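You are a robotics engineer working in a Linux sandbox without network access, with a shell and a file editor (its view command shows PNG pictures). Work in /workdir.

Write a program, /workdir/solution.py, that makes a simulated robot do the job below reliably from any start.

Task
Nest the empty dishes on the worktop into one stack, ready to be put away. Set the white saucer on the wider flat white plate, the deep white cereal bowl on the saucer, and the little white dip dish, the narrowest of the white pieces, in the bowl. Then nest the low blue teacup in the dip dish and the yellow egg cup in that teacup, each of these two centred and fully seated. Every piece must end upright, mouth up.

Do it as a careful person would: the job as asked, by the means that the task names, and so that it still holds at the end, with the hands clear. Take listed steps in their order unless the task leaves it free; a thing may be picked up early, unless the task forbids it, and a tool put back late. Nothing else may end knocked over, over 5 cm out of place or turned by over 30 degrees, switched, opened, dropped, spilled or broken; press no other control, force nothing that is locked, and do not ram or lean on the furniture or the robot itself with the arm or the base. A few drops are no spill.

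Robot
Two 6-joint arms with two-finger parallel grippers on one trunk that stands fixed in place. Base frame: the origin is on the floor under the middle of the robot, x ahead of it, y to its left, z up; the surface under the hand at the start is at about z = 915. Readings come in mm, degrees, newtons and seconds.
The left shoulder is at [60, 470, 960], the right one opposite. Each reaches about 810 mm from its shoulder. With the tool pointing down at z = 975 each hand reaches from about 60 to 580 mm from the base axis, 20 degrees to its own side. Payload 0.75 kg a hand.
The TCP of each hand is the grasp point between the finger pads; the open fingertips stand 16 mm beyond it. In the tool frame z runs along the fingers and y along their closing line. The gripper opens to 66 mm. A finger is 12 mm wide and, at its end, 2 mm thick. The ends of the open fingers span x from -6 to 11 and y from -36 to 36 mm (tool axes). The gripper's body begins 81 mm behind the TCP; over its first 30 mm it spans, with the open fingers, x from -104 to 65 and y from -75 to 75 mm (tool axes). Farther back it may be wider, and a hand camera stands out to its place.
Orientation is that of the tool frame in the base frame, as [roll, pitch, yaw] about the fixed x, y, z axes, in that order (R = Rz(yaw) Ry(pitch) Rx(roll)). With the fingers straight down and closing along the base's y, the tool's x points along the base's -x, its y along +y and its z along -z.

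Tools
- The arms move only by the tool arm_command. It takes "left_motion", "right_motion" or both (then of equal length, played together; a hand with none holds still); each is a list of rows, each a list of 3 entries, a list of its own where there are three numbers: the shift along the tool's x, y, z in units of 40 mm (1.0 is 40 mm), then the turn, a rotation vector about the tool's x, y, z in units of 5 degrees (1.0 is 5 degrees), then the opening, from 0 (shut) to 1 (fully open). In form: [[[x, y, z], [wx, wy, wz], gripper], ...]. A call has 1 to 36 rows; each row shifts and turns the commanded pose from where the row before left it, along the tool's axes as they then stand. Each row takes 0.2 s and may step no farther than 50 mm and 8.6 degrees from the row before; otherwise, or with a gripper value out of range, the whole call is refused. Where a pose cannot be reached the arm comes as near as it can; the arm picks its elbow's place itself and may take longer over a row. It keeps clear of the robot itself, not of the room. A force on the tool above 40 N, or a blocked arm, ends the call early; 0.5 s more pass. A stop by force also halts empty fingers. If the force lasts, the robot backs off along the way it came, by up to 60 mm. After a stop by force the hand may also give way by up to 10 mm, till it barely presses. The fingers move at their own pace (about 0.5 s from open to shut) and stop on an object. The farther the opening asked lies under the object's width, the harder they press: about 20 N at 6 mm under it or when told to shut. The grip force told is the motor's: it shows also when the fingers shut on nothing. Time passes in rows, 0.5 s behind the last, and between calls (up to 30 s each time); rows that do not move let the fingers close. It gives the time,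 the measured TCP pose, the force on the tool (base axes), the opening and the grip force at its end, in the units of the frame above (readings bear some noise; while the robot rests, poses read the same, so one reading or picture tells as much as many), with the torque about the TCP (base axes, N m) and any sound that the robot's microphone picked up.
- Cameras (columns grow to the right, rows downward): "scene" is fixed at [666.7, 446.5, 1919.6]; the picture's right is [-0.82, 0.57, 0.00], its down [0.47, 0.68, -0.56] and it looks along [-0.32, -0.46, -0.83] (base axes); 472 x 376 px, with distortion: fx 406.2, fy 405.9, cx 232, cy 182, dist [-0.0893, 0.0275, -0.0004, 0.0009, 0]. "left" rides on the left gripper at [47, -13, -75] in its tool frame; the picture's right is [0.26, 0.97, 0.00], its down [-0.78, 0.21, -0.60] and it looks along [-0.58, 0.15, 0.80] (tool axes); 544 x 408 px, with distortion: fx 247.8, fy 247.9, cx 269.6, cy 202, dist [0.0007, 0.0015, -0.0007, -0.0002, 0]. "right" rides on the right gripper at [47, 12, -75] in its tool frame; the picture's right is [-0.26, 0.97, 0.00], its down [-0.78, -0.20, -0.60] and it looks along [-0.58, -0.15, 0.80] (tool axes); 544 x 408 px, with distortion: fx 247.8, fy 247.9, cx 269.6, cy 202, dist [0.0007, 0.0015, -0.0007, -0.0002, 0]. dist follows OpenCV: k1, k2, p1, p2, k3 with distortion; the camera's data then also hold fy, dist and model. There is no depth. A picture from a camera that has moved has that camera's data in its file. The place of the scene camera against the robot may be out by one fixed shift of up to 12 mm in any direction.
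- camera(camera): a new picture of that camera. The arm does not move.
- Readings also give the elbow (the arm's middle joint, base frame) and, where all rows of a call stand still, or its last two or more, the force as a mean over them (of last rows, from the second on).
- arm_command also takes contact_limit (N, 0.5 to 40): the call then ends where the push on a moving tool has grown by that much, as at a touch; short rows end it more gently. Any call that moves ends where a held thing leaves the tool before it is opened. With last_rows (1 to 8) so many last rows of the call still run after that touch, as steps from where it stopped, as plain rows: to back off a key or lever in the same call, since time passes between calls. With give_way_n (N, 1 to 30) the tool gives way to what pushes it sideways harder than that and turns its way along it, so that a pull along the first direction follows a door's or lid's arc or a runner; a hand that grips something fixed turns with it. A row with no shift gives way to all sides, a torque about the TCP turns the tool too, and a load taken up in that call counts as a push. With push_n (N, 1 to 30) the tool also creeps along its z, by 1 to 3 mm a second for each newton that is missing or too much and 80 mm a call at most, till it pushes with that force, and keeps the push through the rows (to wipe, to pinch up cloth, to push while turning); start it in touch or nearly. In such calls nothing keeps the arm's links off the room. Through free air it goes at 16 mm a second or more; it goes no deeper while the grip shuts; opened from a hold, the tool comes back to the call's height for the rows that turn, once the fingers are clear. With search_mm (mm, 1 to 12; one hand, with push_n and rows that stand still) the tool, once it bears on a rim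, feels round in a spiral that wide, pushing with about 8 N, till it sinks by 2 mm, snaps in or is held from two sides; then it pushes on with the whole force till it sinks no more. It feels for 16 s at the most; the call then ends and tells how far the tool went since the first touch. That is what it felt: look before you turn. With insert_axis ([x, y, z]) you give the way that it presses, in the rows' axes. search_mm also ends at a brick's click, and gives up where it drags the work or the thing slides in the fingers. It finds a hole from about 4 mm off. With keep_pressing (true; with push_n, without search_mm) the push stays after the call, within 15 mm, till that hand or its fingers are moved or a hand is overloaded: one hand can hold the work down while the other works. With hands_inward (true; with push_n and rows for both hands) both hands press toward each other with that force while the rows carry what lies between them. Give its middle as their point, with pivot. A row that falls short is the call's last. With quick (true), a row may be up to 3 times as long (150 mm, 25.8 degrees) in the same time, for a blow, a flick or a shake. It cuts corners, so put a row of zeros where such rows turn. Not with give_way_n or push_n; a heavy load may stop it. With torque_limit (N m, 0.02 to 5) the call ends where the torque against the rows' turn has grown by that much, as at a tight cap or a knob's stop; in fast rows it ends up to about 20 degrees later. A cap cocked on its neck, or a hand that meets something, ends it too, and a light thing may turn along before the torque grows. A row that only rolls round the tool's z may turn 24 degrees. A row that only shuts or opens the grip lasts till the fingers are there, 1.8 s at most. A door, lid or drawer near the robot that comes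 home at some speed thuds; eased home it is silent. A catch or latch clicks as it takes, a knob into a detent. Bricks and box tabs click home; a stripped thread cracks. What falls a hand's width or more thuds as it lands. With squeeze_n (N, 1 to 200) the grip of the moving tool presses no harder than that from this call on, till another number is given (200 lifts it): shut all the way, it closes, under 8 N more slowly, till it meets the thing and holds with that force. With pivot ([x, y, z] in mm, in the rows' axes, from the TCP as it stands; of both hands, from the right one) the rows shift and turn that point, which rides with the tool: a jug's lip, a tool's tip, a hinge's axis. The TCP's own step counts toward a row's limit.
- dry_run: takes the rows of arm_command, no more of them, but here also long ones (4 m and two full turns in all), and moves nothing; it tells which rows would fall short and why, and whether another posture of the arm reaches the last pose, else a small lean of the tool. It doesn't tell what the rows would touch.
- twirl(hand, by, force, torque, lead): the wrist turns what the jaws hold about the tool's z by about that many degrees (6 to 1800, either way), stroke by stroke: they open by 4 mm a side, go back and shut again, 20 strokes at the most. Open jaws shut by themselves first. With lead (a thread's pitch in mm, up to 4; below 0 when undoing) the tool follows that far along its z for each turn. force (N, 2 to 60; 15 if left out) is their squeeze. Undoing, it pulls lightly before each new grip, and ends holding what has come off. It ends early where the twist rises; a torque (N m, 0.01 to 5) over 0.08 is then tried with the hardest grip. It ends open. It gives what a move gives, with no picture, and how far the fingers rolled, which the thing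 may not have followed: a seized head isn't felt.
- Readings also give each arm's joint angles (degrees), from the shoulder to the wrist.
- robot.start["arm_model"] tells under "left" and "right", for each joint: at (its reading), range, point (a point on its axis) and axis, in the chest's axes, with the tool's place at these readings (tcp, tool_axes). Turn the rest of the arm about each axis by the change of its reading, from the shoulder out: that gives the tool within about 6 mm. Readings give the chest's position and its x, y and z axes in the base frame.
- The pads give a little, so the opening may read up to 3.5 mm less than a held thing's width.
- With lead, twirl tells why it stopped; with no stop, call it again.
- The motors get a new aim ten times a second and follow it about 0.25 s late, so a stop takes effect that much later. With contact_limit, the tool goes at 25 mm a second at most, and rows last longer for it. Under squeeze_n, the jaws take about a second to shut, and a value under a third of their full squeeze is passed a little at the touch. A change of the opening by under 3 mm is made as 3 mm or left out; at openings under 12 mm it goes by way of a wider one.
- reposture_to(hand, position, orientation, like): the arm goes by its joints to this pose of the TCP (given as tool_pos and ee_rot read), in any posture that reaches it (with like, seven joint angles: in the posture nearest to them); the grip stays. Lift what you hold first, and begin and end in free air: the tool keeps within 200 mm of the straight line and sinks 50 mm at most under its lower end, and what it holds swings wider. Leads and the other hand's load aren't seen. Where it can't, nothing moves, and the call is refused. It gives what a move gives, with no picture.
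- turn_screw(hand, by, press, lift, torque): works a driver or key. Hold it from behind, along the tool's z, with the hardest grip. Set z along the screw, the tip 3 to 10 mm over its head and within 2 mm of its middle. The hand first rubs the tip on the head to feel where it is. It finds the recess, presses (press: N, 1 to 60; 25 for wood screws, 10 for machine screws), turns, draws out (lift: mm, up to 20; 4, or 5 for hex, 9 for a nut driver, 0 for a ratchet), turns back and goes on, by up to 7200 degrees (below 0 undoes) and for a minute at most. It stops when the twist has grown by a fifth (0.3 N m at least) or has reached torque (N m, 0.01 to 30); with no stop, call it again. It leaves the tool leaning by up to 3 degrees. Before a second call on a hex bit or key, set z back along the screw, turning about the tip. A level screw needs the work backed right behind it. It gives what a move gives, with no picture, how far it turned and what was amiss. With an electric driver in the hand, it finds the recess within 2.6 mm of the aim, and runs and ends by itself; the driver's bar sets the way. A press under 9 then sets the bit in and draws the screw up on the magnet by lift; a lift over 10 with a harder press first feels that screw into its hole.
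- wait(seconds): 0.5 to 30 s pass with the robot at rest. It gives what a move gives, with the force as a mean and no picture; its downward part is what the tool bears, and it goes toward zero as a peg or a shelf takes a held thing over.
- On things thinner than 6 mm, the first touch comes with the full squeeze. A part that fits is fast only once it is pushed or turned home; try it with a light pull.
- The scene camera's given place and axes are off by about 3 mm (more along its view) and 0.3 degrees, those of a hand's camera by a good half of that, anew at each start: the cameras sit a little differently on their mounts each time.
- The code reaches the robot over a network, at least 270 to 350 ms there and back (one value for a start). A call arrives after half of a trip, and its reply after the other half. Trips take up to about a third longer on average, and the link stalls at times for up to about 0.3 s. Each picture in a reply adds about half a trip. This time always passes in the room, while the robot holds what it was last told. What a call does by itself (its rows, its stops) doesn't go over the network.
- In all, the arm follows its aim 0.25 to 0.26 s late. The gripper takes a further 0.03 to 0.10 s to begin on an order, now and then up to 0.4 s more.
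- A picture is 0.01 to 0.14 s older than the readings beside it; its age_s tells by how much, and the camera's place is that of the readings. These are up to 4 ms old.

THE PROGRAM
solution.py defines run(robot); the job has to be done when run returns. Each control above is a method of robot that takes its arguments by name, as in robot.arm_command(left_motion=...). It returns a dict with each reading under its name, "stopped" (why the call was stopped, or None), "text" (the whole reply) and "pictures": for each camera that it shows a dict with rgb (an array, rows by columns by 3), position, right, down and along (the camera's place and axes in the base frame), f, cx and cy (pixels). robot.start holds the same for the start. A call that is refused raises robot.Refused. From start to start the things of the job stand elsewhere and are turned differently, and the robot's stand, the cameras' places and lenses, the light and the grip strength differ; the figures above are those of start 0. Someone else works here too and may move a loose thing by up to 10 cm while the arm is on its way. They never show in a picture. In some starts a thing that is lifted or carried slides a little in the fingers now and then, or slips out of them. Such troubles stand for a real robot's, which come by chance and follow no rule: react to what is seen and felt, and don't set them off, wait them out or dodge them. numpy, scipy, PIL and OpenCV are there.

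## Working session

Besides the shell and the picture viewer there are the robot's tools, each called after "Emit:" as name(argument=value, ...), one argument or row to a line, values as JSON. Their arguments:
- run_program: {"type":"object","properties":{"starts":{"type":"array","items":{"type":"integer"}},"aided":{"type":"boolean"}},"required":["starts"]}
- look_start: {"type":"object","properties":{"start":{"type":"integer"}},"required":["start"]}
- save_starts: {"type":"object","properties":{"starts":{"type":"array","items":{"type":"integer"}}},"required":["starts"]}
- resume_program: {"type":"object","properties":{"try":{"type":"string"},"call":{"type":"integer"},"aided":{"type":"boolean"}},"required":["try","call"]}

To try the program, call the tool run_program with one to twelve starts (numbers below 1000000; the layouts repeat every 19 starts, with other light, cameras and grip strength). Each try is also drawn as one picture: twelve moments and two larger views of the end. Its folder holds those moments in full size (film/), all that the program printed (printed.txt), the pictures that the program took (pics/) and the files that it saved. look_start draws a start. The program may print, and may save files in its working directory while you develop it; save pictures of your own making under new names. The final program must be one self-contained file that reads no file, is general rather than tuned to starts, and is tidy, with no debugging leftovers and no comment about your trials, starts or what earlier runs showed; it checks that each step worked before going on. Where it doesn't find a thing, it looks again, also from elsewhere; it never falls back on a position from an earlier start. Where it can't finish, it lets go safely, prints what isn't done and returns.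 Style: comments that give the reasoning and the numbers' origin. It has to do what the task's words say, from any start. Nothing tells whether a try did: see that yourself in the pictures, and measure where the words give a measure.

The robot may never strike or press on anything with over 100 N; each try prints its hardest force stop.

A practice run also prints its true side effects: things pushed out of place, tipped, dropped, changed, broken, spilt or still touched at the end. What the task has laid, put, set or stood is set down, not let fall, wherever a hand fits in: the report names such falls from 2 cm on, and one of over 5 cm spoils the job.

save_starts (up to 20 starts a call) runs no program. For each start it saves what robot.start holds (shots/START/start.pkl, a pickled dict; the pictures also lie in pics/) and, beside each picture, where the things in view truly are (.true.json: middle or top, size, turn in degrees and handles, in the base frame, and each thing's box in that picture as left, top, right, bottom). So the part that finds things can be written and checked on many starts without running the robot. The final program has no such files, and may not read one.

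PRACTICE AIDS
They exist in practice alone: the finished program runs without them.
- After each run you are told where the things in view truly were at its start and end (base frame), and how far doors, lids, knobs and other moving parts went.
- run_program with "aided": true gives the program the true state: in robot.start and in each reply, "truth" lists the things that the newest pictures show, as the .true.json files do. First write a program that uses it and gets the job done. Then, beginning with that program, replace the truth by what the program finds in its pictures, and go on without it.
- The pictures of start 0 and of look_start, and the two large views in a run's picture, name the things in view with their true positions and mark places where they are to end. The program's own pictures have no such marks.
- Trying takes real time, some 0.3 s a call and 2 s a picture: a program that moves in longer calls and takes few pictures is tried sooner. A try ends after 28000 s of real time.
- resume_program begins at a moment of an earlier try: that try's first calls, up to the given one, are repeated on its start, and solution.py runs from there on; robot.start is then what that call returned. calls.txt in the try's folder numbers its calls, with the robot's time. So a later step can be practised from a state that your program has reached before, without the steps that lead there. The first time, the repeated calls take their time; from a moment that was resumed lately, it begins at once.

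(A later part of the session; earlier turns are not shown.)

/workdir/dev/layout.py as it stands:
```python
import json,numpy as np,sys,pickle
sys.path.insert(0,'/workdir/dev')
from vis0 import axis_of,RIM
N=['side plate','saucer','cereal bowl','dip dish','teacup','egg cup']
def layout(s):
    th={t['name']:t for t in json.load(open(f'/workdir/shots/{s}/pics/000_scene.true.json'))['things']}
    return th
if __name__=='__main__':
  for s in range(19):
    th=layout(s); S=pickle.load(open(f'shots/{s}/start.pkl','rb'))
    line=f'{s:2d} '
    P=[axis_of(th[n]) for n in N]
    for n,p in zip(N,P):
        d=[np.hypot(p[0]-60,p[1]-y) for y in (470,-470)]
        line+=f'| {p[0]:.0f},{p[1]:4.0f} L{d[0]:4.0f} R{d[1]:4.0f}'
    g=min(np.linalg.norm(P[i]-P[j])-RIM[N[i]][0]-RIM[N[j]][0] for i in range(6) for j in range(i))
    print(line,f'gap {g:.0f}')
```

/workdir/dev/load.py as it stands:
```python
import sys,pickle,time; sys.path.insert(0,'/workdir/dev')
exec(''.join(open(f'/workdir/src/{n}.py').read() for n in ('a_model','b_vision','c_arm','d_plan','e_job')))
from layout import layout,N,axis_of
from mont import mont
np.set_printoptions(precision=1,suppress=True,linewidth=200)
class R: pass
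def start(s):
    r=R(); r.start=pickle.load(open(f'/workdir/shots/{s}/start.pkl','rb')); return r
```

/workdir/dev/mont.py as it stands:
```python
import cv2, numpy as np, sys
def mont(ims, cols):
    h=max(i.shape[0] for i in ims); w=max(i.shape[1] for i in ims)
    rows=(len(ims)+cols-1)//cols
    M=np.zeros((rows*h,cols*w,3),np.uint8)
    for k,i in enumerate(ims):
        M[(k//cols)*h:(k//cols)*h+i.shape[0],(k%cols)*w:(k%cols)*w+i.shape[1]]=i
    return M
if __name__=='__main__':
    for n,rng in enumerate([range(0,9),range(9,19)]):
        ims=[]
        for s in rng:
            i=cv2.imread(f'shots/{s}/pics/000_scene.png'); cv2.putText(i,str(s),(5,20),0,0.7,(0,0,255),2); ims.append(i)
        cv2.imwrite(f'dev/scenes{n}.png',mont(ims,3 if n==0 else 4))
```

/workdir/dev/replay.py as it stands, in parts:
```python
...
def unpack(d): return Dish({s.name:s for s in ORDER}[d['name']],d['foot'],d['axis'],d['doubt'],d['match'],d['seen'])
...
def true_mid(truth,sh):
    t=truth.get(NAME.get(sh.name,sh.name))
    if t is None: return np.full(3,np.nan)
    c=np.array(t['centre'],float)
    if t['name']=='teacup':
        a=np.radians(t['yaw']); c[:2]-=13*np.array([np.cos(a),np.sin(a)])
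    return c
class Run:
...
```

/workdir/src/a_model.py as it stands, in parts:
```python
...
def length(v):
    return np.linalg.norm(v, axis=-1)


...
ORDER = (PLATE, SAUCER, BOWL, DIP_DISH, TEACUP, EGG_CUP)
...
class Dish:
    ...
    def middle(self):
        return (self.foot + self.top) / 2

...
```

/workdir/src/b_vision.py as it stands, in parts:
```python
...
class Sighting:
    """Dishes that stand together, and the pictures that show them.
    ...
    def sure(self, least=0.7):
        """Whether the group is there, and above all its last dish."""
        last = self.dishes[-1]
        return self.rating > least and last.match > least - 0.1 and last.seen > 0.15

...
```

```bash
cd /workdir; cat src/c_arm.py; cat dev/build.sh; cat dev/block_dev.py; cat dev/brief.sh
```

```text
# ---------------------------------------------------------------- the arms

UPPER_ARM, FOREARM, HAND = 305.9, 300.0, 200.0  # between the axes in arm_model
CRANK = 11.31    # the upper arm leans this far forward when the shoulder reads zero
# The joints' friction reads as a force of 11.5 N over the sine of half the elbow's bend.  With the wrist
# this far from the shoulder, that is 37 N; a straighter arm would be stopped at 40 N in free air.
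LONGEST = 576.0
FULL_OPENING = 66.0
TIPS = np.array([0, 0, 16.0])                            # the fingertips in the tool frame
FLANGE = np.array([[0, 0, 1], [0, 1, 0], [-1, 0, 0.0]])  # tool axes when all wrist joints read zero
DOWNWARD = np.diag([-1.0, 1, -1])                        # tool axes with the fingers straight down
# The joints' ranges in arm_model, less a margin, and short of the stretched elbow and of the straight
# wrist, where the arm loses a freedom.  Work is planned well inside, to leave room for corrections.
END_STOPS = np.array([[-170, -100, 41, -170, 8, -170], [170, 67, 175, 170, 124, 170]])
PLANNED = np.array([[-140, -90, 47, -140, 14, -158], [140, 62, 162, 140, 120, 158]])
# A joint moves only once its command leads it by about this much, and gravity adds to the lead.
# Both are taken from commands against readings, the friction a quarter short so as not to overshoot.
FRICTION = np.array([0.1, 0.1, 0.5, 0.1, 0.25, 0.1])
FRICTION_BY_REACH = np.array([0, 0.002, 0, 0, 0, 0])  # the shoulder's grows with its load: per mm out to the wrist
SAG = np.array([[-1, -3, -2.5, -2, -2, -2], [1, 1, 1.5, 2, 2, 2]])
OFFSETS = np.diag([1.5, 1.5, 1.5, 2.5, 1.5, 2.5]) ** 2  # covariance of the joints' errors: the told 2 to 6 degrees in all
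LASTING = 0.96  # the share of those errors that is left from one look to the next, as posture and load change
# Spheres (x, y, z, radius) in the tool frame.  A finger, as measured in the other hand's pictures,
# with y from its inner face; then from the given spans the rail, the camera, the motor and the wrist.
FINGER = np.array([(0, 1, 13, 3), (0, 4, 0, 7), (7, 9, -20, 9), (-7, 9, -20, 9), (13, 13, -45, 13), (-13, 13, -45, 13)])
BODY = np.array([(0, y, -96, 17) for y in (-60, -30, 0, 30, 60)]
                + [(48, 0, -85, 18), (-45, 0, -115, 25), (-78, 0, -112, 28), (0, 0, -135, 35), (0, 0, -195, 42)])


def strain(postures):
    """How awkward postures are: zero when easy, infinite outside the planned ranges."""
    margins = np.minimum(postures - PLANNED[0], PLANNED[1] - postures) / [20, 15, 20, 40, 20, 30]
    return np.where((margins < 0).any(-1), np.inf, (np.maximum(1 - margins, 0) ** 2).sum(-1))


def subdivided(postures, step):
    """The way through these postures, with no joint turning by more than a step at a time."""
    parts = [np.linspace(a, b, int(abs(b - a).max() / step) + 2)[1:] for a, b in zip(postures, postures[1:])]
    return np.vstack([postures[0], *parts])


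def carried(poses, spheres):
    """Spheres of the tool frame, in the base frame at each of these poses."""
    centres = spheres[:, :3] @ poses[..., :3, :3].swapaxes(-1, -2) + poses[..., None, :3, 3]
    return np.concatenate([centres, np.broadcast_to(spheres[:, 3:], (*centres.shape[:-1], 1))], -1)


def apart(spheres, others):
    """The least distance of each set of spheres from these others."""
    return (length(spheres[..., None, :3] - others[:, :3]) - spheres[..., 3:] - others[:, 3]).min((-1, -2))


class Arm:
    """One arm.  Its methods deal in true postures and poses, as far as the hand's camera has shown them."""

    def __init__(self, robot, side):
        self.robot, self.side = robot, side
        self.read(robot.start)
        self.shoulder = np.add(robot.start["chest position"], robot.start["arm_model"][side]["point"][1])
        self.rest = self.joints(frame(DOWNWARD, self.shoulder + [190, 0, 215]))  # high over the top's edge
        self.mount = inv(self.reading) @ View(robot.start["pictures"][side]).pose
        self.offsets = np.zeros(6)  # of the true joint angles from their readings
        self.doubt = OFFSETS
        self.command = None         # the posture that the next row starts from, where that is known
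        self.play = np.zeros(6)     # the part of each joint's lead that friction takes
        self.opening = FULL_OPENING
        self.load = None            # the held dish, in the tool frame

    def read(self, reply):
        self.width, self.angles = reply[self.side + "_grip_width"], reply[self.side + "_joint angles"]
        R = Rotation.from_euler("xyz", reply[self.side + "_ee_rot"], degrees=True).as_matrix()
        self.reading = frame(R, reply[self.side + "_tool_pos"])

    @property
    def holding(self):
        return self.load is not None and self.width >= self.load.shape.grip.least

    @property
    def posture(self):
        return self.joints(self.reading) + self.offsets

    @property
    def pose(self):
        return self.tool(self.posture)

    @property
    def eye(self):
        return (self.pose @ self.mount)[:3, 3]

    def chain(self, postures):
        """Where elbow and wrist are in these postures, and the tool's poses."""
        q = np.moveaxis(postures, -1, 0)
        R = about(UP, q[0])
        elbow = self.shoulder + R @ about(Y_AXIS, q[1] + CRANK) @ UP * UPPER_ARM
        R = R @ about(Y_AXIS, q[1] + q[2] - 90)
        wrist = elbow + R @ X_AXIS * FOREARM
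        R = R @ about(X_AXIS, q[3]) @ about(Y_AXIS, q[4]) @ about(X_AXIS, q[5]) @ FLANGE
        return elbow, wrist, frame(R, wrist + R @ UP * HAND)

    def tool(self, postures):
        return self.chain(postures)[2]

    def joints(self, poses):
        """The elbow-up postures that put the tool at these poses, or stretch the arm toward them."""
        way = poses[..., :3, 3] - HAND * poses[..., :3, 2] - self.shoulder
        span = np.clip(length(way), 60, UPPER_ARM + FOREARM - 1)
        at_shoulder, at_elbow = np.degrees(np.arccos([
            (UPPER_ARM ** 2 + span ** 2 - FOREARM ** 2) / (2 * UPPER_ARM * span),
            (UPPER_ARM ** 2 + FOREARM ** 2 - span ** 2) / (2 * UPPER_ARM * FOREARM)]))
        yaw = heading(way)
        shoulder = np.degrees(np.arccos(unit(way)[..., 2])) - at_shoulder - CRANK
        elbow = 180 - at_elbow + CRANK
        W = about(Y_AXIS, 90 - shoulder - elbow) @ about(UP, -yaw) @ poses[..., :3, :3] @ FLANGE.T
        wrist = (np.arctan2(W[..., 1, 0], -W[..., 2, 0]), np.arccos(np.clip(W[..., 0, 0], -1, 1)),
                 np.arctan2(W[..., 0, 1], W[..., 0, 2]))
        return np.stack([yaw, shoulder, elbow, *np.degrees(wrist)], -1)

    def eased(self, poses, most=15):
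        """These poses, with the hand leant toward the shoulder by up to so many degrees where they are out of reach."""
        way, fingers = poses[..., :3, 3] - self.shoulder, poses[..., :3, 2]
        cosines = (length(way) ** 2 + HAND ** 2 - LONGEST ** 2) / (2 * HAND * length(way)), (unit(way) * fingers).sum(-1)
        allowed, angle = np.degrees(np.arccos(np.clip(cosines, -1, 1)))
        lean = unit(np.cross(fingers, way)) * np.clip(angle - allowed, 0, most)[..., None]
        return frame(turn(lean) @ poses[..., :3, :3], poses[..., :3, 3])

    def nudged(self, postures, shifts):
        """The postures that shift the tool like this, as far as the joints allow."""
        change = wrap(self.joints(self.eased(shifted(self.tool(postures), shifts))) - postures)
        return np.clip(postures + change, *(END_STOPS + [[2], [-2]]))

    def spheres(self, postures, opening=FULL_OPENING, load=None):
        """The load, the fingers, the gripper's body and the arm in these postures, as spheres."""
        elbow, wrist, poses = self.chain(postures)
        finger = FINGER + [0, opening / 2, 0, 0]
        hand = np.vstack([*([load.skin()] if load else []), finger, finger * [1, -1, 1, 1], BODY])
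        links = np.stack([(self.shoulder + elbow) / 2, *np.linspace(elbow, wrist, 5)[:-1]], -2)
        return np.concatenate([carried(poses, hand), np.insert(links, 3, 45, -1)], -2)

    def send(self, commands=()):
        """Command these postures, a row or more to each; with none, only the fingers move."""
        if self.command is None:  # rows are steps, so the pose that they start from has to be pinned
            self.command, self.play = self.joints(self.reading), np.zeros(6)
            rotation = Rotation.from_matrix(self.reading[:3, :3]).as_euler("xyz", degrees=True)
            self.robot.reposture_to(hand=self.side, position=self.reading[:3, 3].tolist(),
                                    orientation=rotation.tolist(), like=self.angles)
        postures = subdivided([self.command, *(commands if len(commands) else [self.command])], 4)
        poses = self.tool(postures)
        rows = []
        for step in inv(poses[:-1]) @ poses[1:]:
            shift, twist = step[:3, 3], turn_vector(step)
            count = int(max(length(shift) / 45, length(twist) / 8)) + 1
            for i in range(count):
                rows.append([(shift @ turn(twist * i / count) / count / 40).tolist(), (twist / count / 5).tolist(),
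                             self.opening / FULL_OPENING])
        self.command = None
        for first in range(0, len(rows), 36):
            reply = self.robot.arm_command(**{self.side + "_motion": rows[first:first + 36]})
            self.read(reply)
            short = [key for key in reply if key.startswith(self.side + " hand") and len(commands)]
            if reply["stopped"] or short:
                raise Setback(reply["stopped"] or short[0])
            if self.load and not self.holding:
                raise Setback(f"the {self.load.shape.name} has slipped out")
        self.command = postures[-1]

    def follow(self, postures):
        """Pass through these postures, leading each joint by what gravity and friction take from it.

        The lead is bounded, so a hand that is held up presses only lightly.
        """
        if self.command is None:
            self.send()
        sag = np.clip(self.command - self.joints(self.reading) - self.play, *SAG)
        commands = []
        for before, q in zip([self.posture, *postures], postures):
            friction = FRICTION + FRICTION_BY_REACH * length((self.chain(q)[1] - self.shoulder) * FLAT)
            self.play = np.clip(self.play + 6 * (q - before), -friction, friction)
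            commands.append(np.clip(q - self.offsets + sag + self.play, *END_STOPS))
        self.send(commands)

    def open_to(self, opening, steps=1):
        for between in np.linspace(self.opening, opening, steps + 1)[1:]:
            self.opening = float(between)
            self.send()

    def reach(self, goal, within=1.0, tries=5, step=8):
        """Go straight to a pose, adding again and again what the soft joints leave; returns what is left."""
        goal = self.eased(goal)
        for tried in range(tries + 1):
            pose = self.pose
            way, twist = goal[:3, 3] - pose[:3, 3], turn_vector(goal @ inv(pose))
            if max(length(way), length(twist)) < within or tried == tries:
                return length(way)
            shares = np.linspace(0, 1, int(max(length(way) / step, length(twist) / 3)) + 2)[1:, None]
            postures = self.joints(frame(turn(twist * shares) @ pose[:3, :3], pose[:3, 3] + way * shares))
            self.follow(self.posture + wrap(postures - self.posture))

    def picture(self, doubt, scale=1.0):
        """A new picture, placed where the camera is believed to be."""
        view = View(self.robot.camera(camera=self.side)["pictures"][self.side], scale)
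        self.reading = view.pose @ inv(self.mount)
        view.pose, view.pivot, view.doubt = self.pose @ self.mount, self.pose[:3, 3], doubt
        return view

    def learn(self, found):
        """Revise the joints' offsets by this hand's picture of some dishes; a step of a Kalman filter.

        The picture gives height and tilt against the worktop.  Across it the dishes are known only
        roughly; returns the shift that takes them to where this hand finds them.
        """
        def miss(posture, point):
            M = self.tool(posture) @ self.mount @ inv(view.pose)
            return np.r_[apply(M, point) - point, swing(UP, M[:3, 2])[:2]]

        view, spot = found.views[-1], found.dishes[0].foot
        self.offsets, self.doubt = LASTING * self.offsets, OFFSETS + LASTING ** 2 * (self.doubt - OFFSETS)
        posture = self.posture
        now = miss(posture, view.pivot)
        J = np.array([miss(posture + nudge, view.pivot) - now for nudge in np.eye(6)]).T
        # A dish that is far from where it was has been moved, and says nothing about the hand's place.
        noise = found.doubt + doubt_of(10 if length(miss(posture, spot)[:2]) < 35 else 1000, 1, 0.4)
        gain = self.doubt @ J.T @ inv(J @ self.doubt @ J.T + noise)
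        self.offsets, self.doubt = self.offsets - gain @ now, self.doubt - gain @ J @ self.doubt
        return miss(self.posture, spot)[:3] * FLAT


#!/bin/bash
# build.sh [devblock...]
cd /workdir
cat src/a_model.py src/b_vision.py src/c_arm.py src/d_plan.py src/e_job.py "$@" > solution.py
python3 -m py_compile solution.py && wc -l solution.py


# ======== development only
import pickle,sys,time,traceback
NAME={'plate':'side plate','bowl':'cereal bowl'}
np.set_printoptions(precision=1,suppress=True,linewidth=200)
def true_mid(t,sh):
    c=np.array(t['centre'],float)
    if t['name']=='teacup':
        a=np.radians(t['yaw']); c[:2]-=13*np.array([np.cos(a),np.sin(a)])
    return c
def box_mid(d): return d.middle
class Spy:
    def __init__(s,robot): s.r=robot; s.Refused=robot.Refused; s.start=robot.start; s.truth={}; s.n=0; s.log=[]; s.last=robot.start; s.take(robot.start); s.f=open('trace.txt','w')
    def take(s,rep):
        for t in rep.get('truth',[]) or []: s.truth[t['name']]=t
    def p(s,*a): print(*a,file=s.f,flush=True)
    def __getattr__(s,name):
        def call(**k):
            if s.n>=520: raise RuntimeError('too many calls')
            rep=getattr(s.r,name)(**k); s.n+=1; s.take(rep)
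            if 'left_tool_pos' in rep: s.last=rep
            odd=[l for l in rep.get('text','').split('\n') if not l.startswith(('left_','right_','chest','clock','left joints','right joints','truth')) and 'pics/' not in l and l.strip() and 'stops so far' not in l]
            if odd and name!='camera': s.p('   !!',s.n,' | '.join(odd)[:200],rep.get('left_grip_width'),rep.get('right_grip_width'))
            return rep
        return call
    def t(s,sh): return s.truth.get(NAME.get(sh.name,sh.name))
    def ts(s,sh):
        t=s.t(sh); return f"{true_mid(t,sh)}t{t.get('tilt')}" if t else '?'
def pack(d): return dict(name=d.shape.name,foot=d.foot,axis=d.axis,doubt=d.doubt,match=d.match,seen=d.seen)
def packv(v): return dict(n=v.picture.get('n'),pose=v.pose,pivot=v.pivot,doubt=v.doubt,scale=v.scale)
SPY=[]; PICS={}; JL=[]
def show(found,tag,given=None,half=None):
    R=SPY[0]; view=found.views[-1]; D=found.dishes; d=D[-1]
    im=view.picture['rgb'][:,:,::-1].copy()
    for x in D:
        for u in (view.project(view.edges(x,D,6*view.scale)[0])+.5)/view.scale-.5: cv2.circle(im,tuple(np.rint(u).astype(int).tolist()),1,(0,0,255) if x is d else (0,160,0),-1)
    cv2.imwrite(f'fit{R.n:03d}_{d.shape.name[:3]}.jpg',im)
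    R.log.append(dict(n=R.n,tag=tag,views=[packv(v) for v in found.views],found=[pack(x) for x in D],truth=dict(R.truth),half=half,given=given and (packv(given[0]),[pack(x) for x in given[1]])))
    s=f"  {R.n} {tag} {d.shape.name[:3]} "+' '.join(f'{x.match:.2f}/{x.seen:.1f}' for x in D)+f" t{d.tilt:.1f}"
    if len(D)==1:
        off=(given[0].eye-view.eye)*FLAT if given else 0
        s+=f" est{(box_mid(d)+off)[:2]} true{R.ts(d.shape)}"
    else:
        rel=box_mid(d)-box_mid(D[-2]); s+=f" rel{rel}"
        if R.t(d.shape) and R.t(D[-2].shape): s+=f" err{rel-true_mid(R.t(d.shape),d.shape)+true_mid(R.t(D[-2].shape),D[-2].shape)} T{R.t(d.shape).get('tilt')}"
    R.p(s)
_locate=locate
def locate(view,dishes,half):
    found=_locate(view,dishes,half); f=sys._getframe(1)
    if f.f_code.co_name=='glance':
        d=found.as_from(view)[-1]; R=SPY[0]; view.picture['n']=R.n; PICS[R.n]=view.picture
        R.log.append(dict(n=R.n,tag='glance',views=[packv(v) for v in found.views],found=[pack(x) for x in found.dishes],truth=dict(R.truth),half=half,given=(packv(view),[pack(x) for x in dishes])))
        if half>100 or found.rating<0.6: R.p(f'  {R.n} glance{half} {d.shape.name[:3]} {found.rating:.2f} {d.match:.2f}/{d.seen:.1f} est{d.foot[:2]} true{R.ts(d.shape)}')
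        return found
    while f.f_code.co_name in('<genexpr>','best_of'): f=f.f_back
    if half>100 and dishes[0].shape.tipped and found.rating<0.6: return found
    show(found,f.f_code.co_name[:5].replace('nest','watch') if f.f_code.co_name!='look' else f.f_back.f_code.co_name[:4].replace('face','pick'),(view,dishes),half); return found
_fitted=Sighting.fitted
def fitted(self,widest=5):
    found=_fitted(self,widest)
    if len(self.views)>1: show(found,'BOTH')
    return found
Sighting.fitted=fitted
_picture=Arm.picture
def picture(self,*a,**k):
    v=_picture(self,*a,**k); v.picture['n']=SPY[0].n; PICS[SPY[0].n]=v.picture; return v
Arm.picture=picture
def state(job):
    R=SPY[0]; return ' '.join(f'{sh.name[:3]}{R.ts(sh)}' for sh in ORDER[max(len(job.top.stack)-2,0):len(job.top.stack)+1])
JOB=[]
_open=Arm.open_to
def open_to(self,opening,steps=1):
    R=SPY[0]
    if opening: R.p('  ',R.n,'seat w',self.width,state(JOB[0]))
    _open(self,opening,steps); R.p('  ',R.n,'open' if opening else 'shut','w',self.width,state(JOB[0]) if opening else R.ts(JOB[0].move.hold.shape))
Arm.open_to=open_to
_let_go=Job.let_go
def let_go(self,*a): _let_go(self,*a); SPY[0].p('  ',SPY[0].n,'out',state(self))
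Job.let_go=let_go
_pick=Job.pick
def pick(self,m):
    SPY[0].p('PLAN',SPY[0].n,m.hold.shape.name,m.hold.arm.side,'pitch',m.hold.pitch,'side',m.hold.side,'bearings',m.bearings[0],m.bearings[-1],'cost %.1f'%m.cost,m.goal and (m.goal.foot.round(),round(m.goal.tilt)),'handle',self.top.handle)
    _pick(self,m); SPY[0].p('  ',SPY[0].n,'lifted w',m.hold.arm.width,SPY[0].ts(m.hold.shape))
Job.pick=pick
_tip=Job.tip_back
def tip_back(self,cup):
    SPY[0].p('PLAN',SPY[0].n,'tip back',SPY[0].ts(TEACUP)); _tip(self,cup); SPY[0].p('  ',SPY[0].n,'out',SPY[0].ts(TEACUP))
Job.tip_back=tip_back
_step=Job.step
def step(self):
    if self.top.stack and not self.unsure and not self.move: SPY[0].p('STACK',' '.join(f'{self.top.fault(d,u):.2f}' for u,d in zip(self.top.stack,self.top.stack[1:])),'|',' '.join(SPY[0].ts(d.shape) for d in self.top.stack))
    return _step(self)
Job.step=step
_follow=Arm.follow
def follow(self,postures):
    q0=self.posture; p0=self.play.copy()
    _follow(self,postures)
    JL.append(dict(n=self.robot.n,side=self.side,cmd=self.command,q=self.joints(self.reading),goal=postures[-1]-self.offsets,q0=q0-self.offsets,play0=p0,play=self.play.copy(),load=self.load.shape.name if self.load else None,rows=len(postures),dp=(self.tool(postures[-1])-self.pose)[:3,3],F=self.robot.last.get(self.side+'_ft_force'),offsets=self.offsets,fn=sys._getframe(1).f_code.co_name))
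Arm.follow=follow
_init=Job.__init__
def init(self,robot): _init(self,robot); JOB.append(self)
Job.__init__=init
_run=run
def run(robot):
    R=Spy(robot); SPY.append(R); t0=time.time()
    import builtins
    globals()['print']=lambda *a,**k:(builtins.print(*a,**k), None if 'file' in k else builtins.print('##',R.n,*a,file=R.f,flush=True))
    try: _run(R)
    except Exception as e:
        R.p(traceback.format_exc()[-900:]); builtins.print('ENDED',repr(e))
    finally:
        R.p('calls',R.n,'real',round(time.time()-t0),'cpu',round(time.process_time()))
        for p in PICS.values(): p['rgb']=cv2.imencode('.png',p['rgb'])[1]
        pickle.dump((R.log,PICS),open('log.pkl','wb')); pickle.dump(JL,open('joints.pkl','wb'))
#!/bin/bash
# brief.sh run...   condensed trace
for r in "$@"; do echo "=== $r"; head -400 runs/$r/trace.txt | grep -E "^##|^PLAN| out |stopped|^calls|Error|lifted|BOTH.*T[0-9]+$" | grep -v BOTH | sed -E 's/ +/ /g; s/\. / /g; s/\.\]/]/g; s/bearings/b/; s/ handle.*//; s/ cost / c/' | cut -c1-150; done
```

```bash
cd /workdir; sed -E 's/ +/ /g' runs/027_start66/trace.txt | cut -c1-200 | sed -n 1,90p; ls runs/027_start66 | head -80
```

```text
 10 exam dip 1.00/0.5 1.09/0.4 1.16/0.9 0.91/0.9 t0.5 rel[ 6. -3.2 -11.1] err[ 1. 0.8 -1.1] T1
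 12 exam tea 0.26/1.0 t0.0 est[347.6 -39.1] true[362.8 -37.5 944. ]t58
 12 exam tea 0.79/1.0 t58.4 est[363.6 -32.1] true[362.8 -37.5 944. ]t58
 12 exam tea 0.78/1.0 t57.4 est[366. -33.4] true[362.8 -37.5 944. ]t58
 14 exam egg 0.93/1.0 t0.0 est[ 784.5 -235.5] true[ 771. -242. 946.]t0
STACK 0.30 0.11 0.62 | [ 473. -182. 925.]t0 [ 475. -178. 931.]t0 [ 476. -177. 961.]t0 [ 481. -181. 951.]t1
PLAN 16 teacup left pitch 48 side 1 bearings 280 240 cost 10.0 (array([395., 5., 915.]), 0) handle 140
 20 pick tea 1.07/0.9 t57.7 est[361.8 -36.3] true[362.8 -37.5 944. ]t58
 22 pick tea 1.36/0.8 t56.5 est[363.7 -35.4] true[362.8 -37.5 944. ]t58
 27 shut w 5.0 [365.4 -40.3 945. ]t55
 !! 28 stopped in row 11 (left hand): the held thing left the tool; the commanded pose is now the measured one 0.0 65.8
## 28 Setback: stopped in row 11 (left hand): the held thing left the tool; the commanded pose is now the measured one
 29 seat w 0.0 bow[ 476. -177. 961.]t0 dip[ 481. -181. 951.]t1 tea[380. -29. 944.]t58
 32 open w 24.1 bow[ 476. -177. 961.]t0 dip[ 481. -181. 951.]t1 tea[380. -29. 944.]t58
 33 out bow[ 476. -177. 961.]t0 dip[ 481. -181. 951.]t1 tea[380. -29. 944.]t58
 39 exam tea 0.25/1.0 t0.0 est[381.9 -30.4] true[380. -29. 944.]t58
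 39 exam tea 0.79/1.0 t58.8 est[377.8 -34. ] true[380. -29. 944.]t58
 39 exam tea 0.79/1.0 t58.9 est[381.1 -32.8] true[380. -29. 944.]t58
STACK 0.30 0.11 0.62 | [ 473. -182. 925.]t0 [ 475. -178. 931.]t0 [ 476. -177. 961.]t0 [ 481. -181. 951.]t1
PLAN 41 teacup right pitch -48 side -1 bearings 290 300 cost 9.3 (array([ 420., -370., 915.]), 0) handle 165
 43 pick tea 0.83/0.9 t58.2 est[379. -26.7] true[380. -29. 944.]t58
 45 pick tea 0.99/0.7 t58.7 est[375.8 -27.6] true[380. -29. 944.]t58
 49 shut w 5.6 [382. -27.9 945. ]t53
 50 lifted w 5.3 [ 382. -27.9 1045. ]t54
 55 seat w 5.3 bow[ 476. -177. 961.]t0 dip[ 481. -181. 951.]t1 tea[ 428.8 -372. 948. ]t5
 57 open w 24.4 bow[ 476. -177. 961.]t0 dip[ 481. -181. 951.]t1 tea[ 428.8 -369. 946. ]t0
 58 out bow[ 476. -177. 961.]t0 dip[ 481. -181. 951.]t1 tea[ 428.8 -369. 946. ]t0
 60 exam tea 0.88/1.0 t0.0 est[ 414.5 -372.7] true[ 428.8 -369. 946. ]t0
STACK 0.30 0.11 0.62 | [ 473. -182. 925.]t0 [ 475. -178. 931.]t0 [ 476. -177. 961.]t0 [ 481. -181. 951.]t1
PLAN 62 teacup right pitch -12 side -1 bearings 260 260 cost 0.5 None handle 170
 64 pick tea 0.94/1.0 t0.0 est[ 416.1 -369.2] true[ 428.8 -369. 946. ]t0
 66 pick tea 0.98/0.9 t0.0 est[ 417.3 -368.8] true[ 428.8 -369. 946. ]t0
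 72 shut w 2.5 [ 428.8 -369. 946. ]t0
 73 lifted w 2.5 [ 427.9 -369.8 990. ]t0
 78 exam tea 0.74/0.4 0.98/0.2 1.22/0.6 0.90/0.7 0.89/0.9 t3.6 rel[ 10. 5.6 104.5] err[-3.9 2.4 6.5] T1
 81 exam tea 0.77/0.4 1.03/0.4 1.08/0.6 0.87/0.8 0.84/1.0 t3.1 rel[ 9.2 12.8 104.5] err[-4.7 8.6 7.5] T1
 81 BOTH tea 0.73/0.4 1.04/0.3 1.15/0.6 0.87/0.8 0.74/0.9 t2.3 rel[12.5 3.8 98.6] err[-1.4 -0.4 1.6] T1
 83 watch tea 0.77/0.4 1.06/0.4 1.11/0.6 0.84/0.6 0.80/1.0 t1.4 rel[ 2.4 1.1 82.9] err[-1.4 2.1 0.9] T2
 85 watch tea 0.79/0.4 1.11/0.4 1.16/0.5 1.02/0.1 0.84/0.6 t1.0 rel[-0.3 9.4 51.5] err[-5.1 13.4 8.5] T4
 88 watch tea 0.79/0.4 1.02/0.4 1.14/0.6 0.77/0.2 0.78/0.7 t1.1 rel[ 2.8 -1.5 53.4] err[-6. 13.5 8.4] T3
 92 watch tea 0.76/0.4 1.07/0.4 1.12/0.6 0.50/0.4 0.08/0.8 t0.3 rel[ 2.7 0.8 30.9] err[-10.1 26.6 4.9] T17
 93 seat w 3.1 bow[ 476. -177. 961.]t0 dip[ 478. -158. 961.]t36 tea[ 490.9 -184.6 986. ]t22
 95 open w 24.1 bow[ 476. -177. 961.]t0 dip[ 479. -158. 961.]t36 tea[ 490. -184.5 986. ]t20
 96 out bow[ 476. -177. 961.]t0 dip[ 479. -158. 961.]t36 tea[ 490. -184.5 986. ]t20
 100 exam tea 0.99/0.6 1.01/0.4 1.09/0.9 0.35/0.1 0.56/0.5 t2.9 rel[ 8.4 -11. 24.4] err[-2.6 15.5 -0.6] T20
 100 exam tea 0.99/0.6 1.01/0.4 1.09/0.9 0.34/0.1 0.56/0.5 t2.9 rel[ 8.4 -10.9 24.4] err[-2.6 15.5 -0.6] T20
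 102 exam tea 0.93/0.5 1.09/0.4 1.08/0.6 0.36/0.3 0.21/0.7 t2.2 rel[ 8.4 -11.1 23.2] err[-2.6 15.3 -1.8] T20
 102 exam tea 0.93/0.5 1.09/0.4 1.08/0.6 0.36/0.3 0.21/0.7 t2.1 rel[ 8.4 -11.2 23.2] err[-2.6 15.3 -1.8] T20
 104 exam tea 0.95/0.6 0.98/0.4 1.12/0.8 0.44/0.1 1.14/0.6 t16.5 rel[ 9.2 -4.7 31.5] err[-1.8 21.8 6.5] T20
 106 exam tea 0.84/0.5 1.00/0.2 0.97/0.6 0.09/0.0 0.72/0.7 t17.5 rel[ 8.2 -4.6 33.1] err[-2.8 21.8 8.1] T20
 106 BOTH tea 0.89/0.5 0.97/0.3 1.04/0.7 0.36/0.1 0.66/0.7 t19.2 rel[ 6.6 -4. 34.9] err[-4.3 22.4 9.9] T20
## 106 The teacup does not sit well.
STACK 0.31 0.16 0.62 | [ 473. -182. 925.]t0 [ 475. -178. 931.]t0 [ 476. -177. 961.]t0 [ 479. -158. 961.]t36
PLAN 108 teacup right pitch -12 side -1 bearings 270 270 cost 0.6 None handle 175
 110 pick tea 0.98/0.3 1.07/0.2 1.08/0.3 0.27/0.1 1.03/0.7 t19.1 rel[ 7.4 -4.4 34.9] err[-3.6 22.1 9.9] T20
 112 pick tea 0.96/0.2 1.08/0.2 1.12/0.2 0.43/0.0 1.00/0.6 t19.1 rel[ 7. -4.1 35. ] err[-4. 22.4 10. ] T20
 118 shut w 2.8 [ 485.9 -155.6 979. ]t6
 !! 119 stopped in row 13 (right hand): the held thing left the tool; the commanded pose is now the measured one 65.8 0.0
## 119 Setback: stopped in row 13 (right hand): the held thing left the tool; the commanded pose is now the measured one
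 120 seat w 0.0 bow[ 478. -166. 965.]t6 dip[ 479. -163. 953.]t6 tea[ 481.9 -159.8 979. ]t5
 123 open w 24.1 bow[ 478. -166. 965.]t6 dip[ 479. -163. 953.]t6 tea[ 481.9 -159.8 979. ]t5
 124 out bow[ 478. -166. 965.]t6 dip[ 479. -163. 953.]t6 tea[ 481.9 -159.8 979. ]t5
 126 exam tea 0.32/0.6 0.85/0.4 1.05/0.8 0.23/0.0 1.16/0.7 t4.0 rel[-0.3 8. 26.8] err[-3.1 4.8 0.8] T5
 128 exam tea 0.23/0.5 1.02/0.4 0.83/0.7 0.12/0.0 1.27/0.3 t3.8 rel[-2.6 8.2 25.5] err[-5.5 5. -0.5] T5
 128 BOTH tea 0.26/0.5 0.93/0.4 0.96/0.8 0.46/0.0 1.09/0.5 t3.2 rel[-0.2 8. 24.2] err[-3.1 4.8 -1.8] T5
STACK 1.33 1.38 0.62 0.86 | [ 473. -182. 925.]t0 [ 471. -153. 931.]t0 [ 478. -166. 965.]t6 [ 479. -163. 953.]t6 [ 481.9 -159.8 979. ]t5
PLAN 130 egg cup right pitch -68 side -1 bearings 300 320 cost 18.1 (array([ 470., -345., 915.]), 0) handle 175
 132 pick egg 0.64/0.9 t0.0 est[ 774. -258.] true[ 771. -242. 946.]t0
 134 pick egg 0.82/0.9 t0.0 est[ 769.2 -246.8] true[ 771. -242. 946.]t0
 139 shut w 45.1 [ 770. -241. 946.]t0
 141 lifted w 45.1 [ 770. -241. 977.]t1
 147 seat w 44.2 dip[ 479. -163. 953.]t6 tea[ 481.9 -159.8 979. ]t5 egg[ 469. -340. 947.]t2
 149 open w 56.3 dip[ 479. -163. 953.]t6 tea[ 481.9 -159.8 979. ]t5 egg[ 469. -339. 946.]t0
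 150 out dip[ 479. -163. 953.]t6 tea[ 481.9 -159.8 979. ]t5 egg[ 469. -339. 946.]t0
 153 exam egg 0.88/1.0 t0.0 est[ 477.2 -325.6] true[ 469. -339. 946.]t0
STACK 1.33 1.38 0.62 0.86 | [ 473. -182. 925.]t0 [ 471. -153. 931.]t0 [ 478. -166. 965.]t6 [ 479. -163. 953.]t6 [ 481.9 -159.8 979. ]t5
PLAN 155 egg cup right pitch -24 side -1 bearings 300 300 cost 0.8 None handle 175
 157 pick egg 0.81/0.9 t0.0 est[ 472.5 -338.8] true[ 469. -339. 946.]t0
 159 pick egg 1.05/1.0 t0.0 est[ 473.4 -337.2] true[ 469. -339. 946.]t0
 163 shut w 45.4 [ 469. -339. 946.]t0
 164 lifted w 45.4 [ 468. -339. 974.]t1
 170 exam egg 0.49/0.5 0.87/0.4 1.15/0.6 0.08/0.0 0.55/0.1 0.84/0.3 t2.1 rel[-12.3 -3.3 94.5] err[ 2.5 -5.1 3.5] T1
 172 exam egg 0.39/0.5 0.90/0.2 1.08/0.7 0.61/0.1 1.19/0.4 1.00/0.5 t4.4 rel[-10. -4.7 92.8] err[ 4.9 -6.6 1.8] T1
 172 BOTH egg 0.44/0.5 0.89/0.3 1.11/0.7 0.63/0.0 1.05/0.3 0.94/0.4 t4.4 rel[-11.6 -4.3 94.2] err[ 3.3 -6.1 3.2] T1
 176 watch egg 0.40/0.5 0.93/0.2 1.09/0.6 0.59/0.1 1.23/0.2 0.87/0.4 t0.2 rel[-4.4 -0.3 68.5] err[ 1.5 -3.1 3.5] T5
 179 watch egg 0.38/0.5 0.89/0.2 1.09/0.6 0.49/0.0 1.27/0.3 0.91/0.4 t0.3 rel[-2.8 -0. 71.2] err[ 0. -2.8 5.2] T5
 183 watch egg 0.37/0.5 0.86/0.2 1.13/0.4 0.25/0.0 1.10/0.1 0.28/0.1 t0.1 rel[-1.4 3.1 34.1] err[0.5 1.3 5.1] T5
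 186 watch egg 0.29/0.5 0.75/0.2 1.05/0.4 0.21/0.0 0.07/0.0 0.01/0.0 t0.2 rel[-0.8 -1.1 13.5] err[ 2. -1.9 4.5] T5
 187 seat w 45.4 dip[ 478. -163. 953.]t6 tea[ 481.9 -159.6 979. ]t5 egg[ 480. -158. 986.]t5
 189 open w 56.3 dip[ 478. -163. 953.]t6 tea[ 481.9 -158.4 979. ]t5 egg[ 481. -158. 985.]t5
calls.txt
film
film.png
fit010_dip.jpg
fit012_tea.jpg
fit014_egg.jpg
fit020_tea.jpg
fit022_tea.jpg
fit039_tea.jpg
fit043_tea.jpg
fit045_tea.jpg
fit060_tea.jpg
fit064_tea.jpg
fit066_tea.jpg
fit078_tea.jpg
fit081_tea.jpg
fit083_tea.jpg
fit085_tea.jpg
fit088_tea.jpg
fit092_tea.jpg
fit100_tea.jpg
fit102_tea.jpg
fit104_tea.jpg
fit106_tea.jpg
fit110_tea.jpg
fit112_tea.jpg
fit126_tea.jpg
fit128_tea.jpg
fit132_egg.jpg
fit134_egg.jpg
fit153_egg.jpg
fit157_egg.jpg
fit159_egg.jpg
fit170_egg.jpg
fit172_egg.jpg
fit176_egg.jpg
fit179_egg.jpg
fit183_egg.jpg
fit186_egg.jpg
fit194_egg.jpg
fit196_egg.jpg
joints.pkl
log.pkl
pics
printed.txt
solution.py
trace.txt
```

```bash
cd /workdir; cat dev/sheet.py; cat dev/replay.py; python3 dev/sheet.py 2 1.5 runs/027_start66/fit083_tea.jpg runs/027_start66/fit085_tea.jpg runs/027_start66/fit088_tea.jpg runs/027_start66/fit092_tea.jpg
```

```text
import sys,glob,cv2,os
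sys.path.insert(0,'/workdir/dev')
from mont import mont
# usage: sheet.py cols scale files...
ims=[]
for f in sys.argv[3:]:
    i=cv2.imread(f); i=cv2.resize(i,None,fx=float(sys.argv[2]),fy=float(sys.argv[2]),interpolation=cv2.INTER_AREA); cv2.putText(i,os.path.basename(f)[:-4],(5,15),0,0.5,(0,0,255),1); ims.append(i)
cv2.imwrite('/workdir/dev/v.png',mont(ims,int(sys.argv[1])))
from load import *
def unpack(d): return Dish({s.name:s for s in ORDER}[d['name']],d['foot'],d['axis'],d['doubt'],d['match'],d['seen'])
NAME={'plate':'side plate','bowl':'cereal bowl'}
def true_mid(truth,sh):
    t=truth.get(NAME.get(sh.name,sh.name))
    if t is None: return np.full(3,np.nan)
    c=np.array(t['centre'],float)
    if t['name']=='teacup':
        a=np.radians(t['yaw']); c[:2]-=13*np.array([np.cos(a),np.sin(a)])
    return c
class Run:
    def __init__(s,name):
        s.name=name; s.no=int(name.split('start')[1]); s.log,s.P=pickle.load(open(f'/workdir/runs/{name}/log.pkl','rb'))
    def pic(s,n):
        p=dict(s.P[n]); p['rgb']=cv2.imdecode(p['rgb'],1); return p
    def view(s,v):
        w=View(s.pic(v['n']),v['scale']); w.pose,w.pivot,w.doubt=v['pose'],v['pivot'],v['doubt']; return w
def draw(found,name):
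    view=found.views[-1]; D=found.dishes; im=view.picture['rgb'][:,:,::-1].copy()
    for x in D:
        for u in (view.project(view.edges(x,D,6*view.scale)[0])+.5)/view.scale-.5: cv2.circle(im,tuple(np.rint(u).astype(int).tolist()),1,(0,0,255) if x is D[-1] else (0,160,0),-1)
    cv2.imwrite(name,im)
```

View /workdir/dev/v.png

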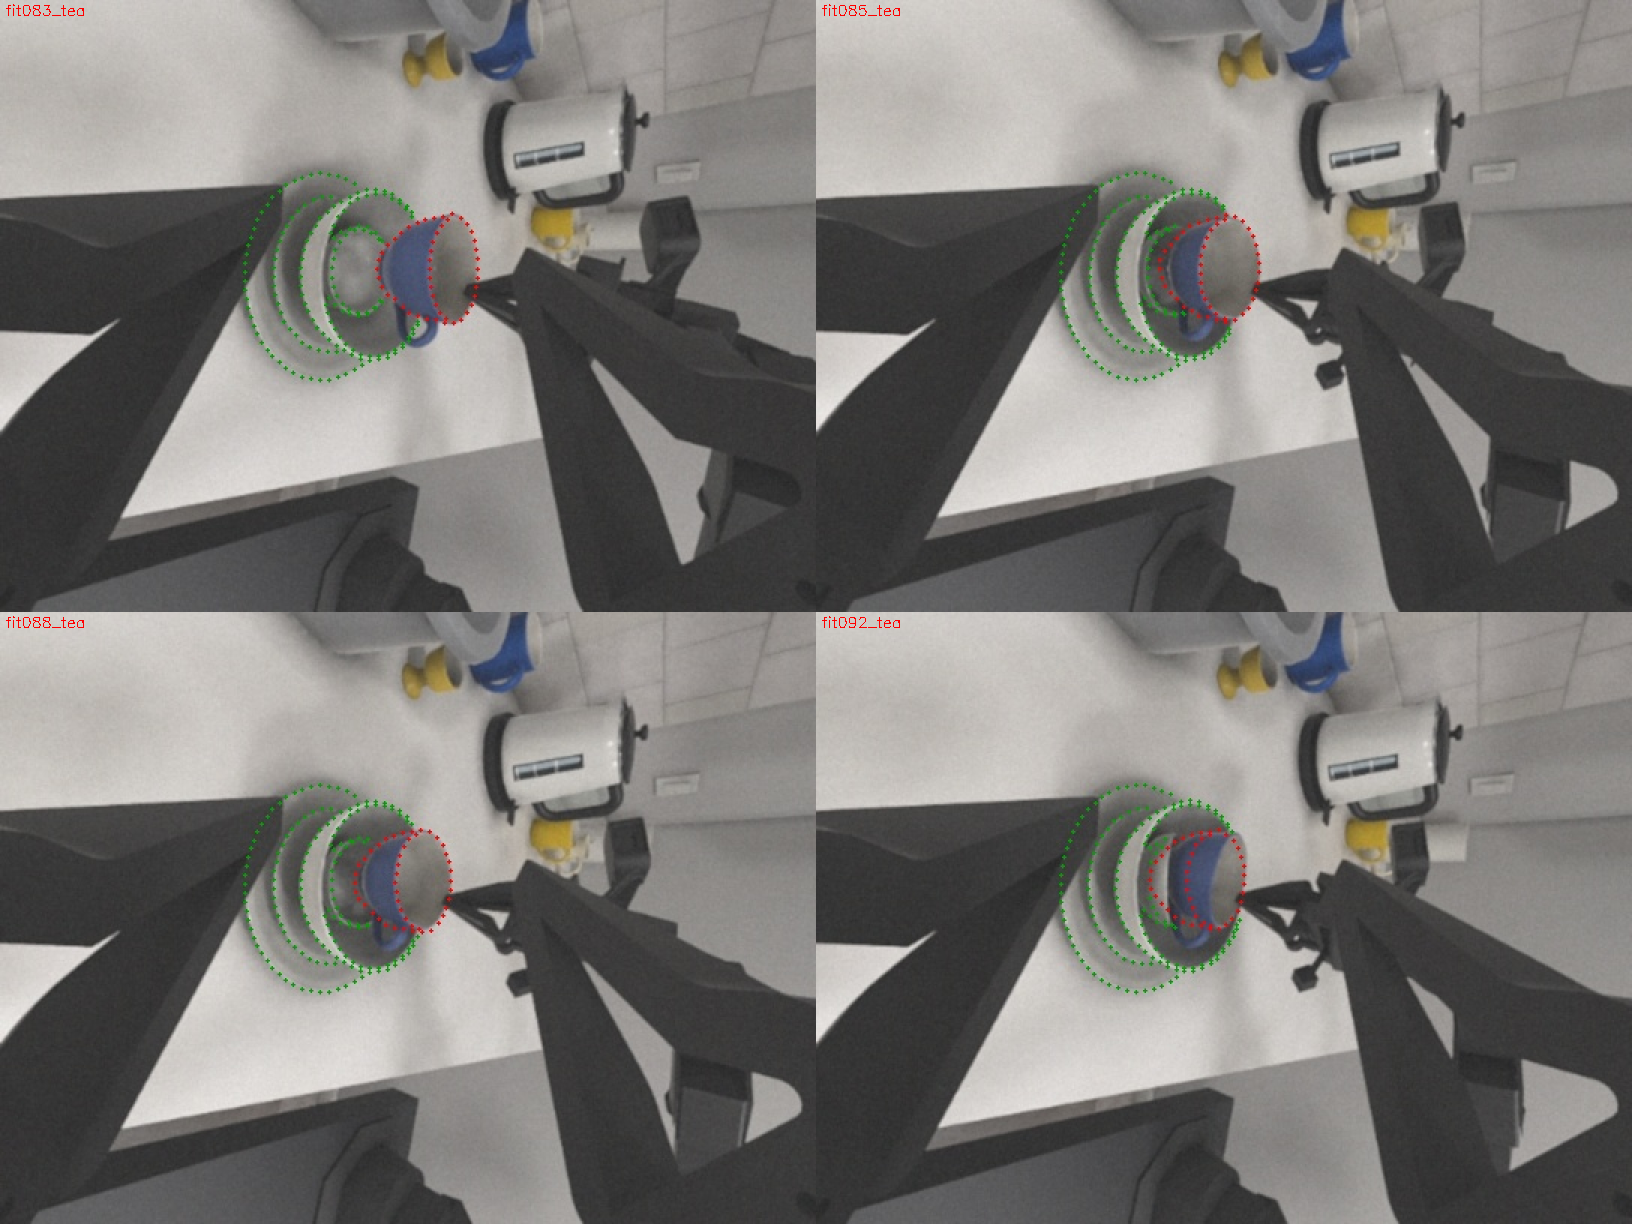

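```bash
cd /workdir/dev; cat load.py; ls ../runs | awk -F_ '{print $1}' | sort | uniq -c | tr '\n' ' '; cat > twatch.py <<'E'
from replay import *
import glob,os,sys
rows=[]
for r in sorted(glob.glob('/workdir/runs/*/log.pkl')):
    name=r.split('/')[-2]
    if int(name[:3])<17: continue
    R=Run(name)
    for e in R.log:
        if e['tag']!='watch' or not e['given']: continue
        g=[unpack(d) for d in e['given'][1]]; f=[unpack(d) for d in e['found']]
        S=Sighting([],f)
        ok=S.sure(0.65) and f[-1].plain
        jump=(f[-1].top-g[-1].top)
        err=(f[-1].middle-f[-2].middle)-(true_mid(e['truth'],f[-1].shape)-true_mid(e['truth'],f[-2].shape))
        gerr=(g[-1].middle-g[-2].middle)-(true_mid(e['truth'],f[-1].shape)-true_mid(e['truth'],f[-2].shape))
        rows.append((name,e['n'],f[-1].shape.name,g[-1].spread>5,ok,length(jump),jump,err,gerr,f[-1].match,f[-1].seen,f[-1].middle[2]-f[-2].middle[2]))
np.set_printoptions(precision=1,suppress=True,linewidth=200)
for sh in ORDER[1:]:
    j=np.array([r[5] for r in rows if r[2]==sh.name and r[4] and not r[3]])
    print(sh.name,len(j),np.percentile(j,[50,75,90,95,99,100]))
for r in rows:
    if (r[4] and r[5]>4.5) or length(r[8])>9: print(r[0],r[1],r[2],'wide' if r[3] else '', 'ok' if r[4] else 'NO','jump %.1f'%r[5],r[6],'err',r[7],'gerr',r[8],'%.2f/%.1f z%.0f'%r[9:])
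E
python3 twatch.py
```

```text
import sys,pickle,time; sys.path.insert(0,'/workdir/dev')
exec(''.join(open(f'/workdir/src/{n}.py').read() for n in ('a_model','b_vision','c_arm','d_plan','e_job')))
from layout import layout,N,axis_of
from mont import mont
np.set_printoptions(precision=1,suppress=True,linewidth=200)
class R: pass
def start(s):
    r=R(); r.start=pickle.load(open(f'/workdir/shots/{s}/start.pkl','rb')); return r
      1 002       1 003       1 004       8 005       1 006       1 007       1 008       1 009       1 010       3 011       1 012       3 013       3 014       3 015      12 016      12 017       1 018       1 019      12 020      12 021      12 022       1 026       1 027 saucer 88 [1.3 2.1 3.  3.5 4.2 5.1]
bowl 83 [ 1.   1.6  2.2  3.4 10.  11.2]
dip dish 105 [1.2 1.7 2.6 3.2 4.9 8.9]
teacup 70 [ 0.9  1.6  2.3  2.6  6.6 11.6]
egg cup 42 [0.9 1.8 3.1 4.4 4.9 4.9]
017_start66 114 dip dish  ok jump 4.9 [ 2.9 -4.  -0.4] err [0.1 8.2 3.1] gerr [-2.5 12.2  3.7] 0.92/0.7 z60
017_start66 119 dip dish  ok jump 2.6 [-2.3 -0.7  0.8] err [-2.3  8.4  5.1] gerr [0.1 7.9 4.3] 0.77/0.4 z22
017_start66 121 dip dish  NO jump 3.9 [-0.2 -3.7 -1.1] err [-2.9  4.9  3.7] gerr [-2.8  8.5  4.9] 0.68/0.4 z20
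017_start68 127 bowl  ok jump 9.8 [-4.   8.9 -0.4] err [-10.2  15.   22.7] gerr [-4.2  7.8 23.3] 0.73/0.9 z57
017_start68 131 bowl  ok jump 1.4 [ 0.5 -1.3  0.1] err [-11.9  10.1  19.7] gerr [-10.2  11.7  19.7] 0.79/0.9 z56
017_start68 135 bowl  ok jump 1.0 [ 0.8 -0.5 -0.3] err [-10.8   9.   19.1] gerr [-10.5   8.6  19.5] 0.90/0.9 z54
017_start68 139 bowl  NO jump 10.3 [ 4.8 -9.1  0.5] err [-4.9 -4.   0.4] gerr [-8.6  4.   0. ] 0.47/0.9 z38
017_start68 264 egg cup  NO jump 12.6 [-11.8   4.4  -0.6] err [-19.6  15.1   0.2] gerr [-7.9 10.4  0.8] 0.45/0.3 z34
017_start68 312 egg cup  ok jump 4.9 [ 2.5 -4.1 -0. ] err [-0.1 -5.4 -5. ] gerr [-3.2 -2.6 -4.8] 1.01/0.6 z70
017_start75 122 bowl  ok jump 6.4 [-2.8 -1.6 -5.5] err [-1.1 -4.5 -1.3] gerr [ 1.4 -3.2  4.2] 0.85/0.9 z46
017_start75 158 dip dish  ok jump 8.9 [ 4.6 -7.4  1.6] err [  3.  -22.9  11. ] gerr [ -1.5 -15.8   9.5] 0.88/0.8 z64
017_start75 161 dip dish  ok jump 0.9 [0.9 0.2 0.3] err [  3.6 -21.5  10.3] gerr [  2.8 -22.2   9.9] 0.90/0.8 z61
017_start75 164 dip dish  ok jump 1.9 [-1.7 -0.4 -0.5] err [  1.3 -18.7   9.8] gerr [  3.3 -17.4  10.3] 0.93/0.5 z21
017_start75 168 dip dish  ok jump 2.3 [-1.1 -1.  -1.7] err [  2.1 -17.6   8.9] gerr [  3.4 -15.9  10.6] 0.92/0.5 z20
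017_start75 170 dip dish  ok jump 0.8 [-0.5 -0.3 -0.5] err [  0.7 -19.    7.8] gerr [  1.3 -18.4   8.3] 0.86/0.4 z22
017_start75 174 dip dish  NO jump 16.4 [11.1 12.   0.3] err [13.7 -0.2  7.8] gerr [  2.4 -12.3   7.5] 0.40/0.6 z1
018_start66 167 egg cup  ok jump 4.9 [-2.5  4.1 -0.7] err [-3.1  1.7  4.9] gerr [-0.9 -2.   5.5] 0.95/0.4 z70
020_start81 185 teacup  NO jump 0.8 [-0.7  0.4  0.3] err [ 3.3  4.6 -8.4] gerr [ 4.1  4.5 -8.6] 0.63/0.7 z85
020_start81 185 teacup wide NO jump 3.2 [-1.9 -1.9  1.6] err [ 2.5  1.9 -7.1] gerr [ 4.1  4.5 -8.6] 0.62/0.7 z86
020_start81 188 teacup  NO jump 3.2 [-1.9 -2.6  0.3] err [ 1.7  1.1 -7.5] gerr [ 3.7  4.  -7.7] 0.58/0.5 z52
020_start84 208 teacup wide ok jump 4.8 [0.8 1.8 4.4] err [-1.7  1.9  6. ] gerr [-1.9 -0.5  1.7] 0.78/0.4 z87
020_start93 43 saucer  ok jump 5.1 [-4.1 -3.   0.5] err [-1.1 -1.9  4. ] gerr [3.2 1.2 3.4] 0.78/0.9 z39
022_start107 248 egg cup  ok jump 0.9 [-0.5 -0.  -0.7] err [-7.7  2.8  4.7] gerr [-7.   3.   5.4] 1.01/0.4 z64
022_start107 252 egg cup  ok jump 0.4 [-0.3 -0.1 -0.3] err [-7.9  3.   4.6] gerr [-7.6  3.3  4.9] 0.98/0.4 z72
022_start107 254 egg cup  NO jump 1.8 [0.1 1.7 0.4] err [-8.1  4.4  5.6] gerr [-8.1  2.9  5.2] 0.52/0.1 z36
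022_start112 236 egg cup wide ok jump 7.1 [ 0.7 -5.4  4.6] err [ 1.8 -5.3  7.2] gerr [1.1 1.  2.6] 0.77/0.4 z72
022_start113 91 bowl  ok jump 11.2 [-7.1 -8.5 -1.4] err [ -4.5 -11.4   4.8] gerr [ 2.3 -2.1  6.2] 0.86/0.8 z51
022_start113 95 bowl  ok jump 4.3 [ 0.  -2.4 -3.6] err [ -5.6 -13.1   1.3] gerr [ -5.6 -11.2   4.8] 0.86/0.8 z49
022_start113 99 bowl  NO jump 1.6 [-0.5  0.1 -1.5] err [ -6.2 -13.4  -1.7] gerr [ -5.3 -13.6  -0.3] 0.89/0.8 z34
027_start66 85 teacup  ok jump 11.6 [-2.7 11.2 -0.9] err [-5.1 13.4  8.5] gerr [-2.7  3.2  9.4] 0.84/0.6 z52
027_start66 88 teacup  ok jump 0.7 [ 0.3 -0.3  0.6] err [-6.  13.5  8.4] gerr [-6.  14.5  7.8] 0.78/0.7 z53
027_start66 92 teacup  NO jump 1.7 [-0.4  1.2  1.2] err [-10.1  26.6   4.9] gerr [-9.8 26.   3.7] 0.08/0.8 z31
```

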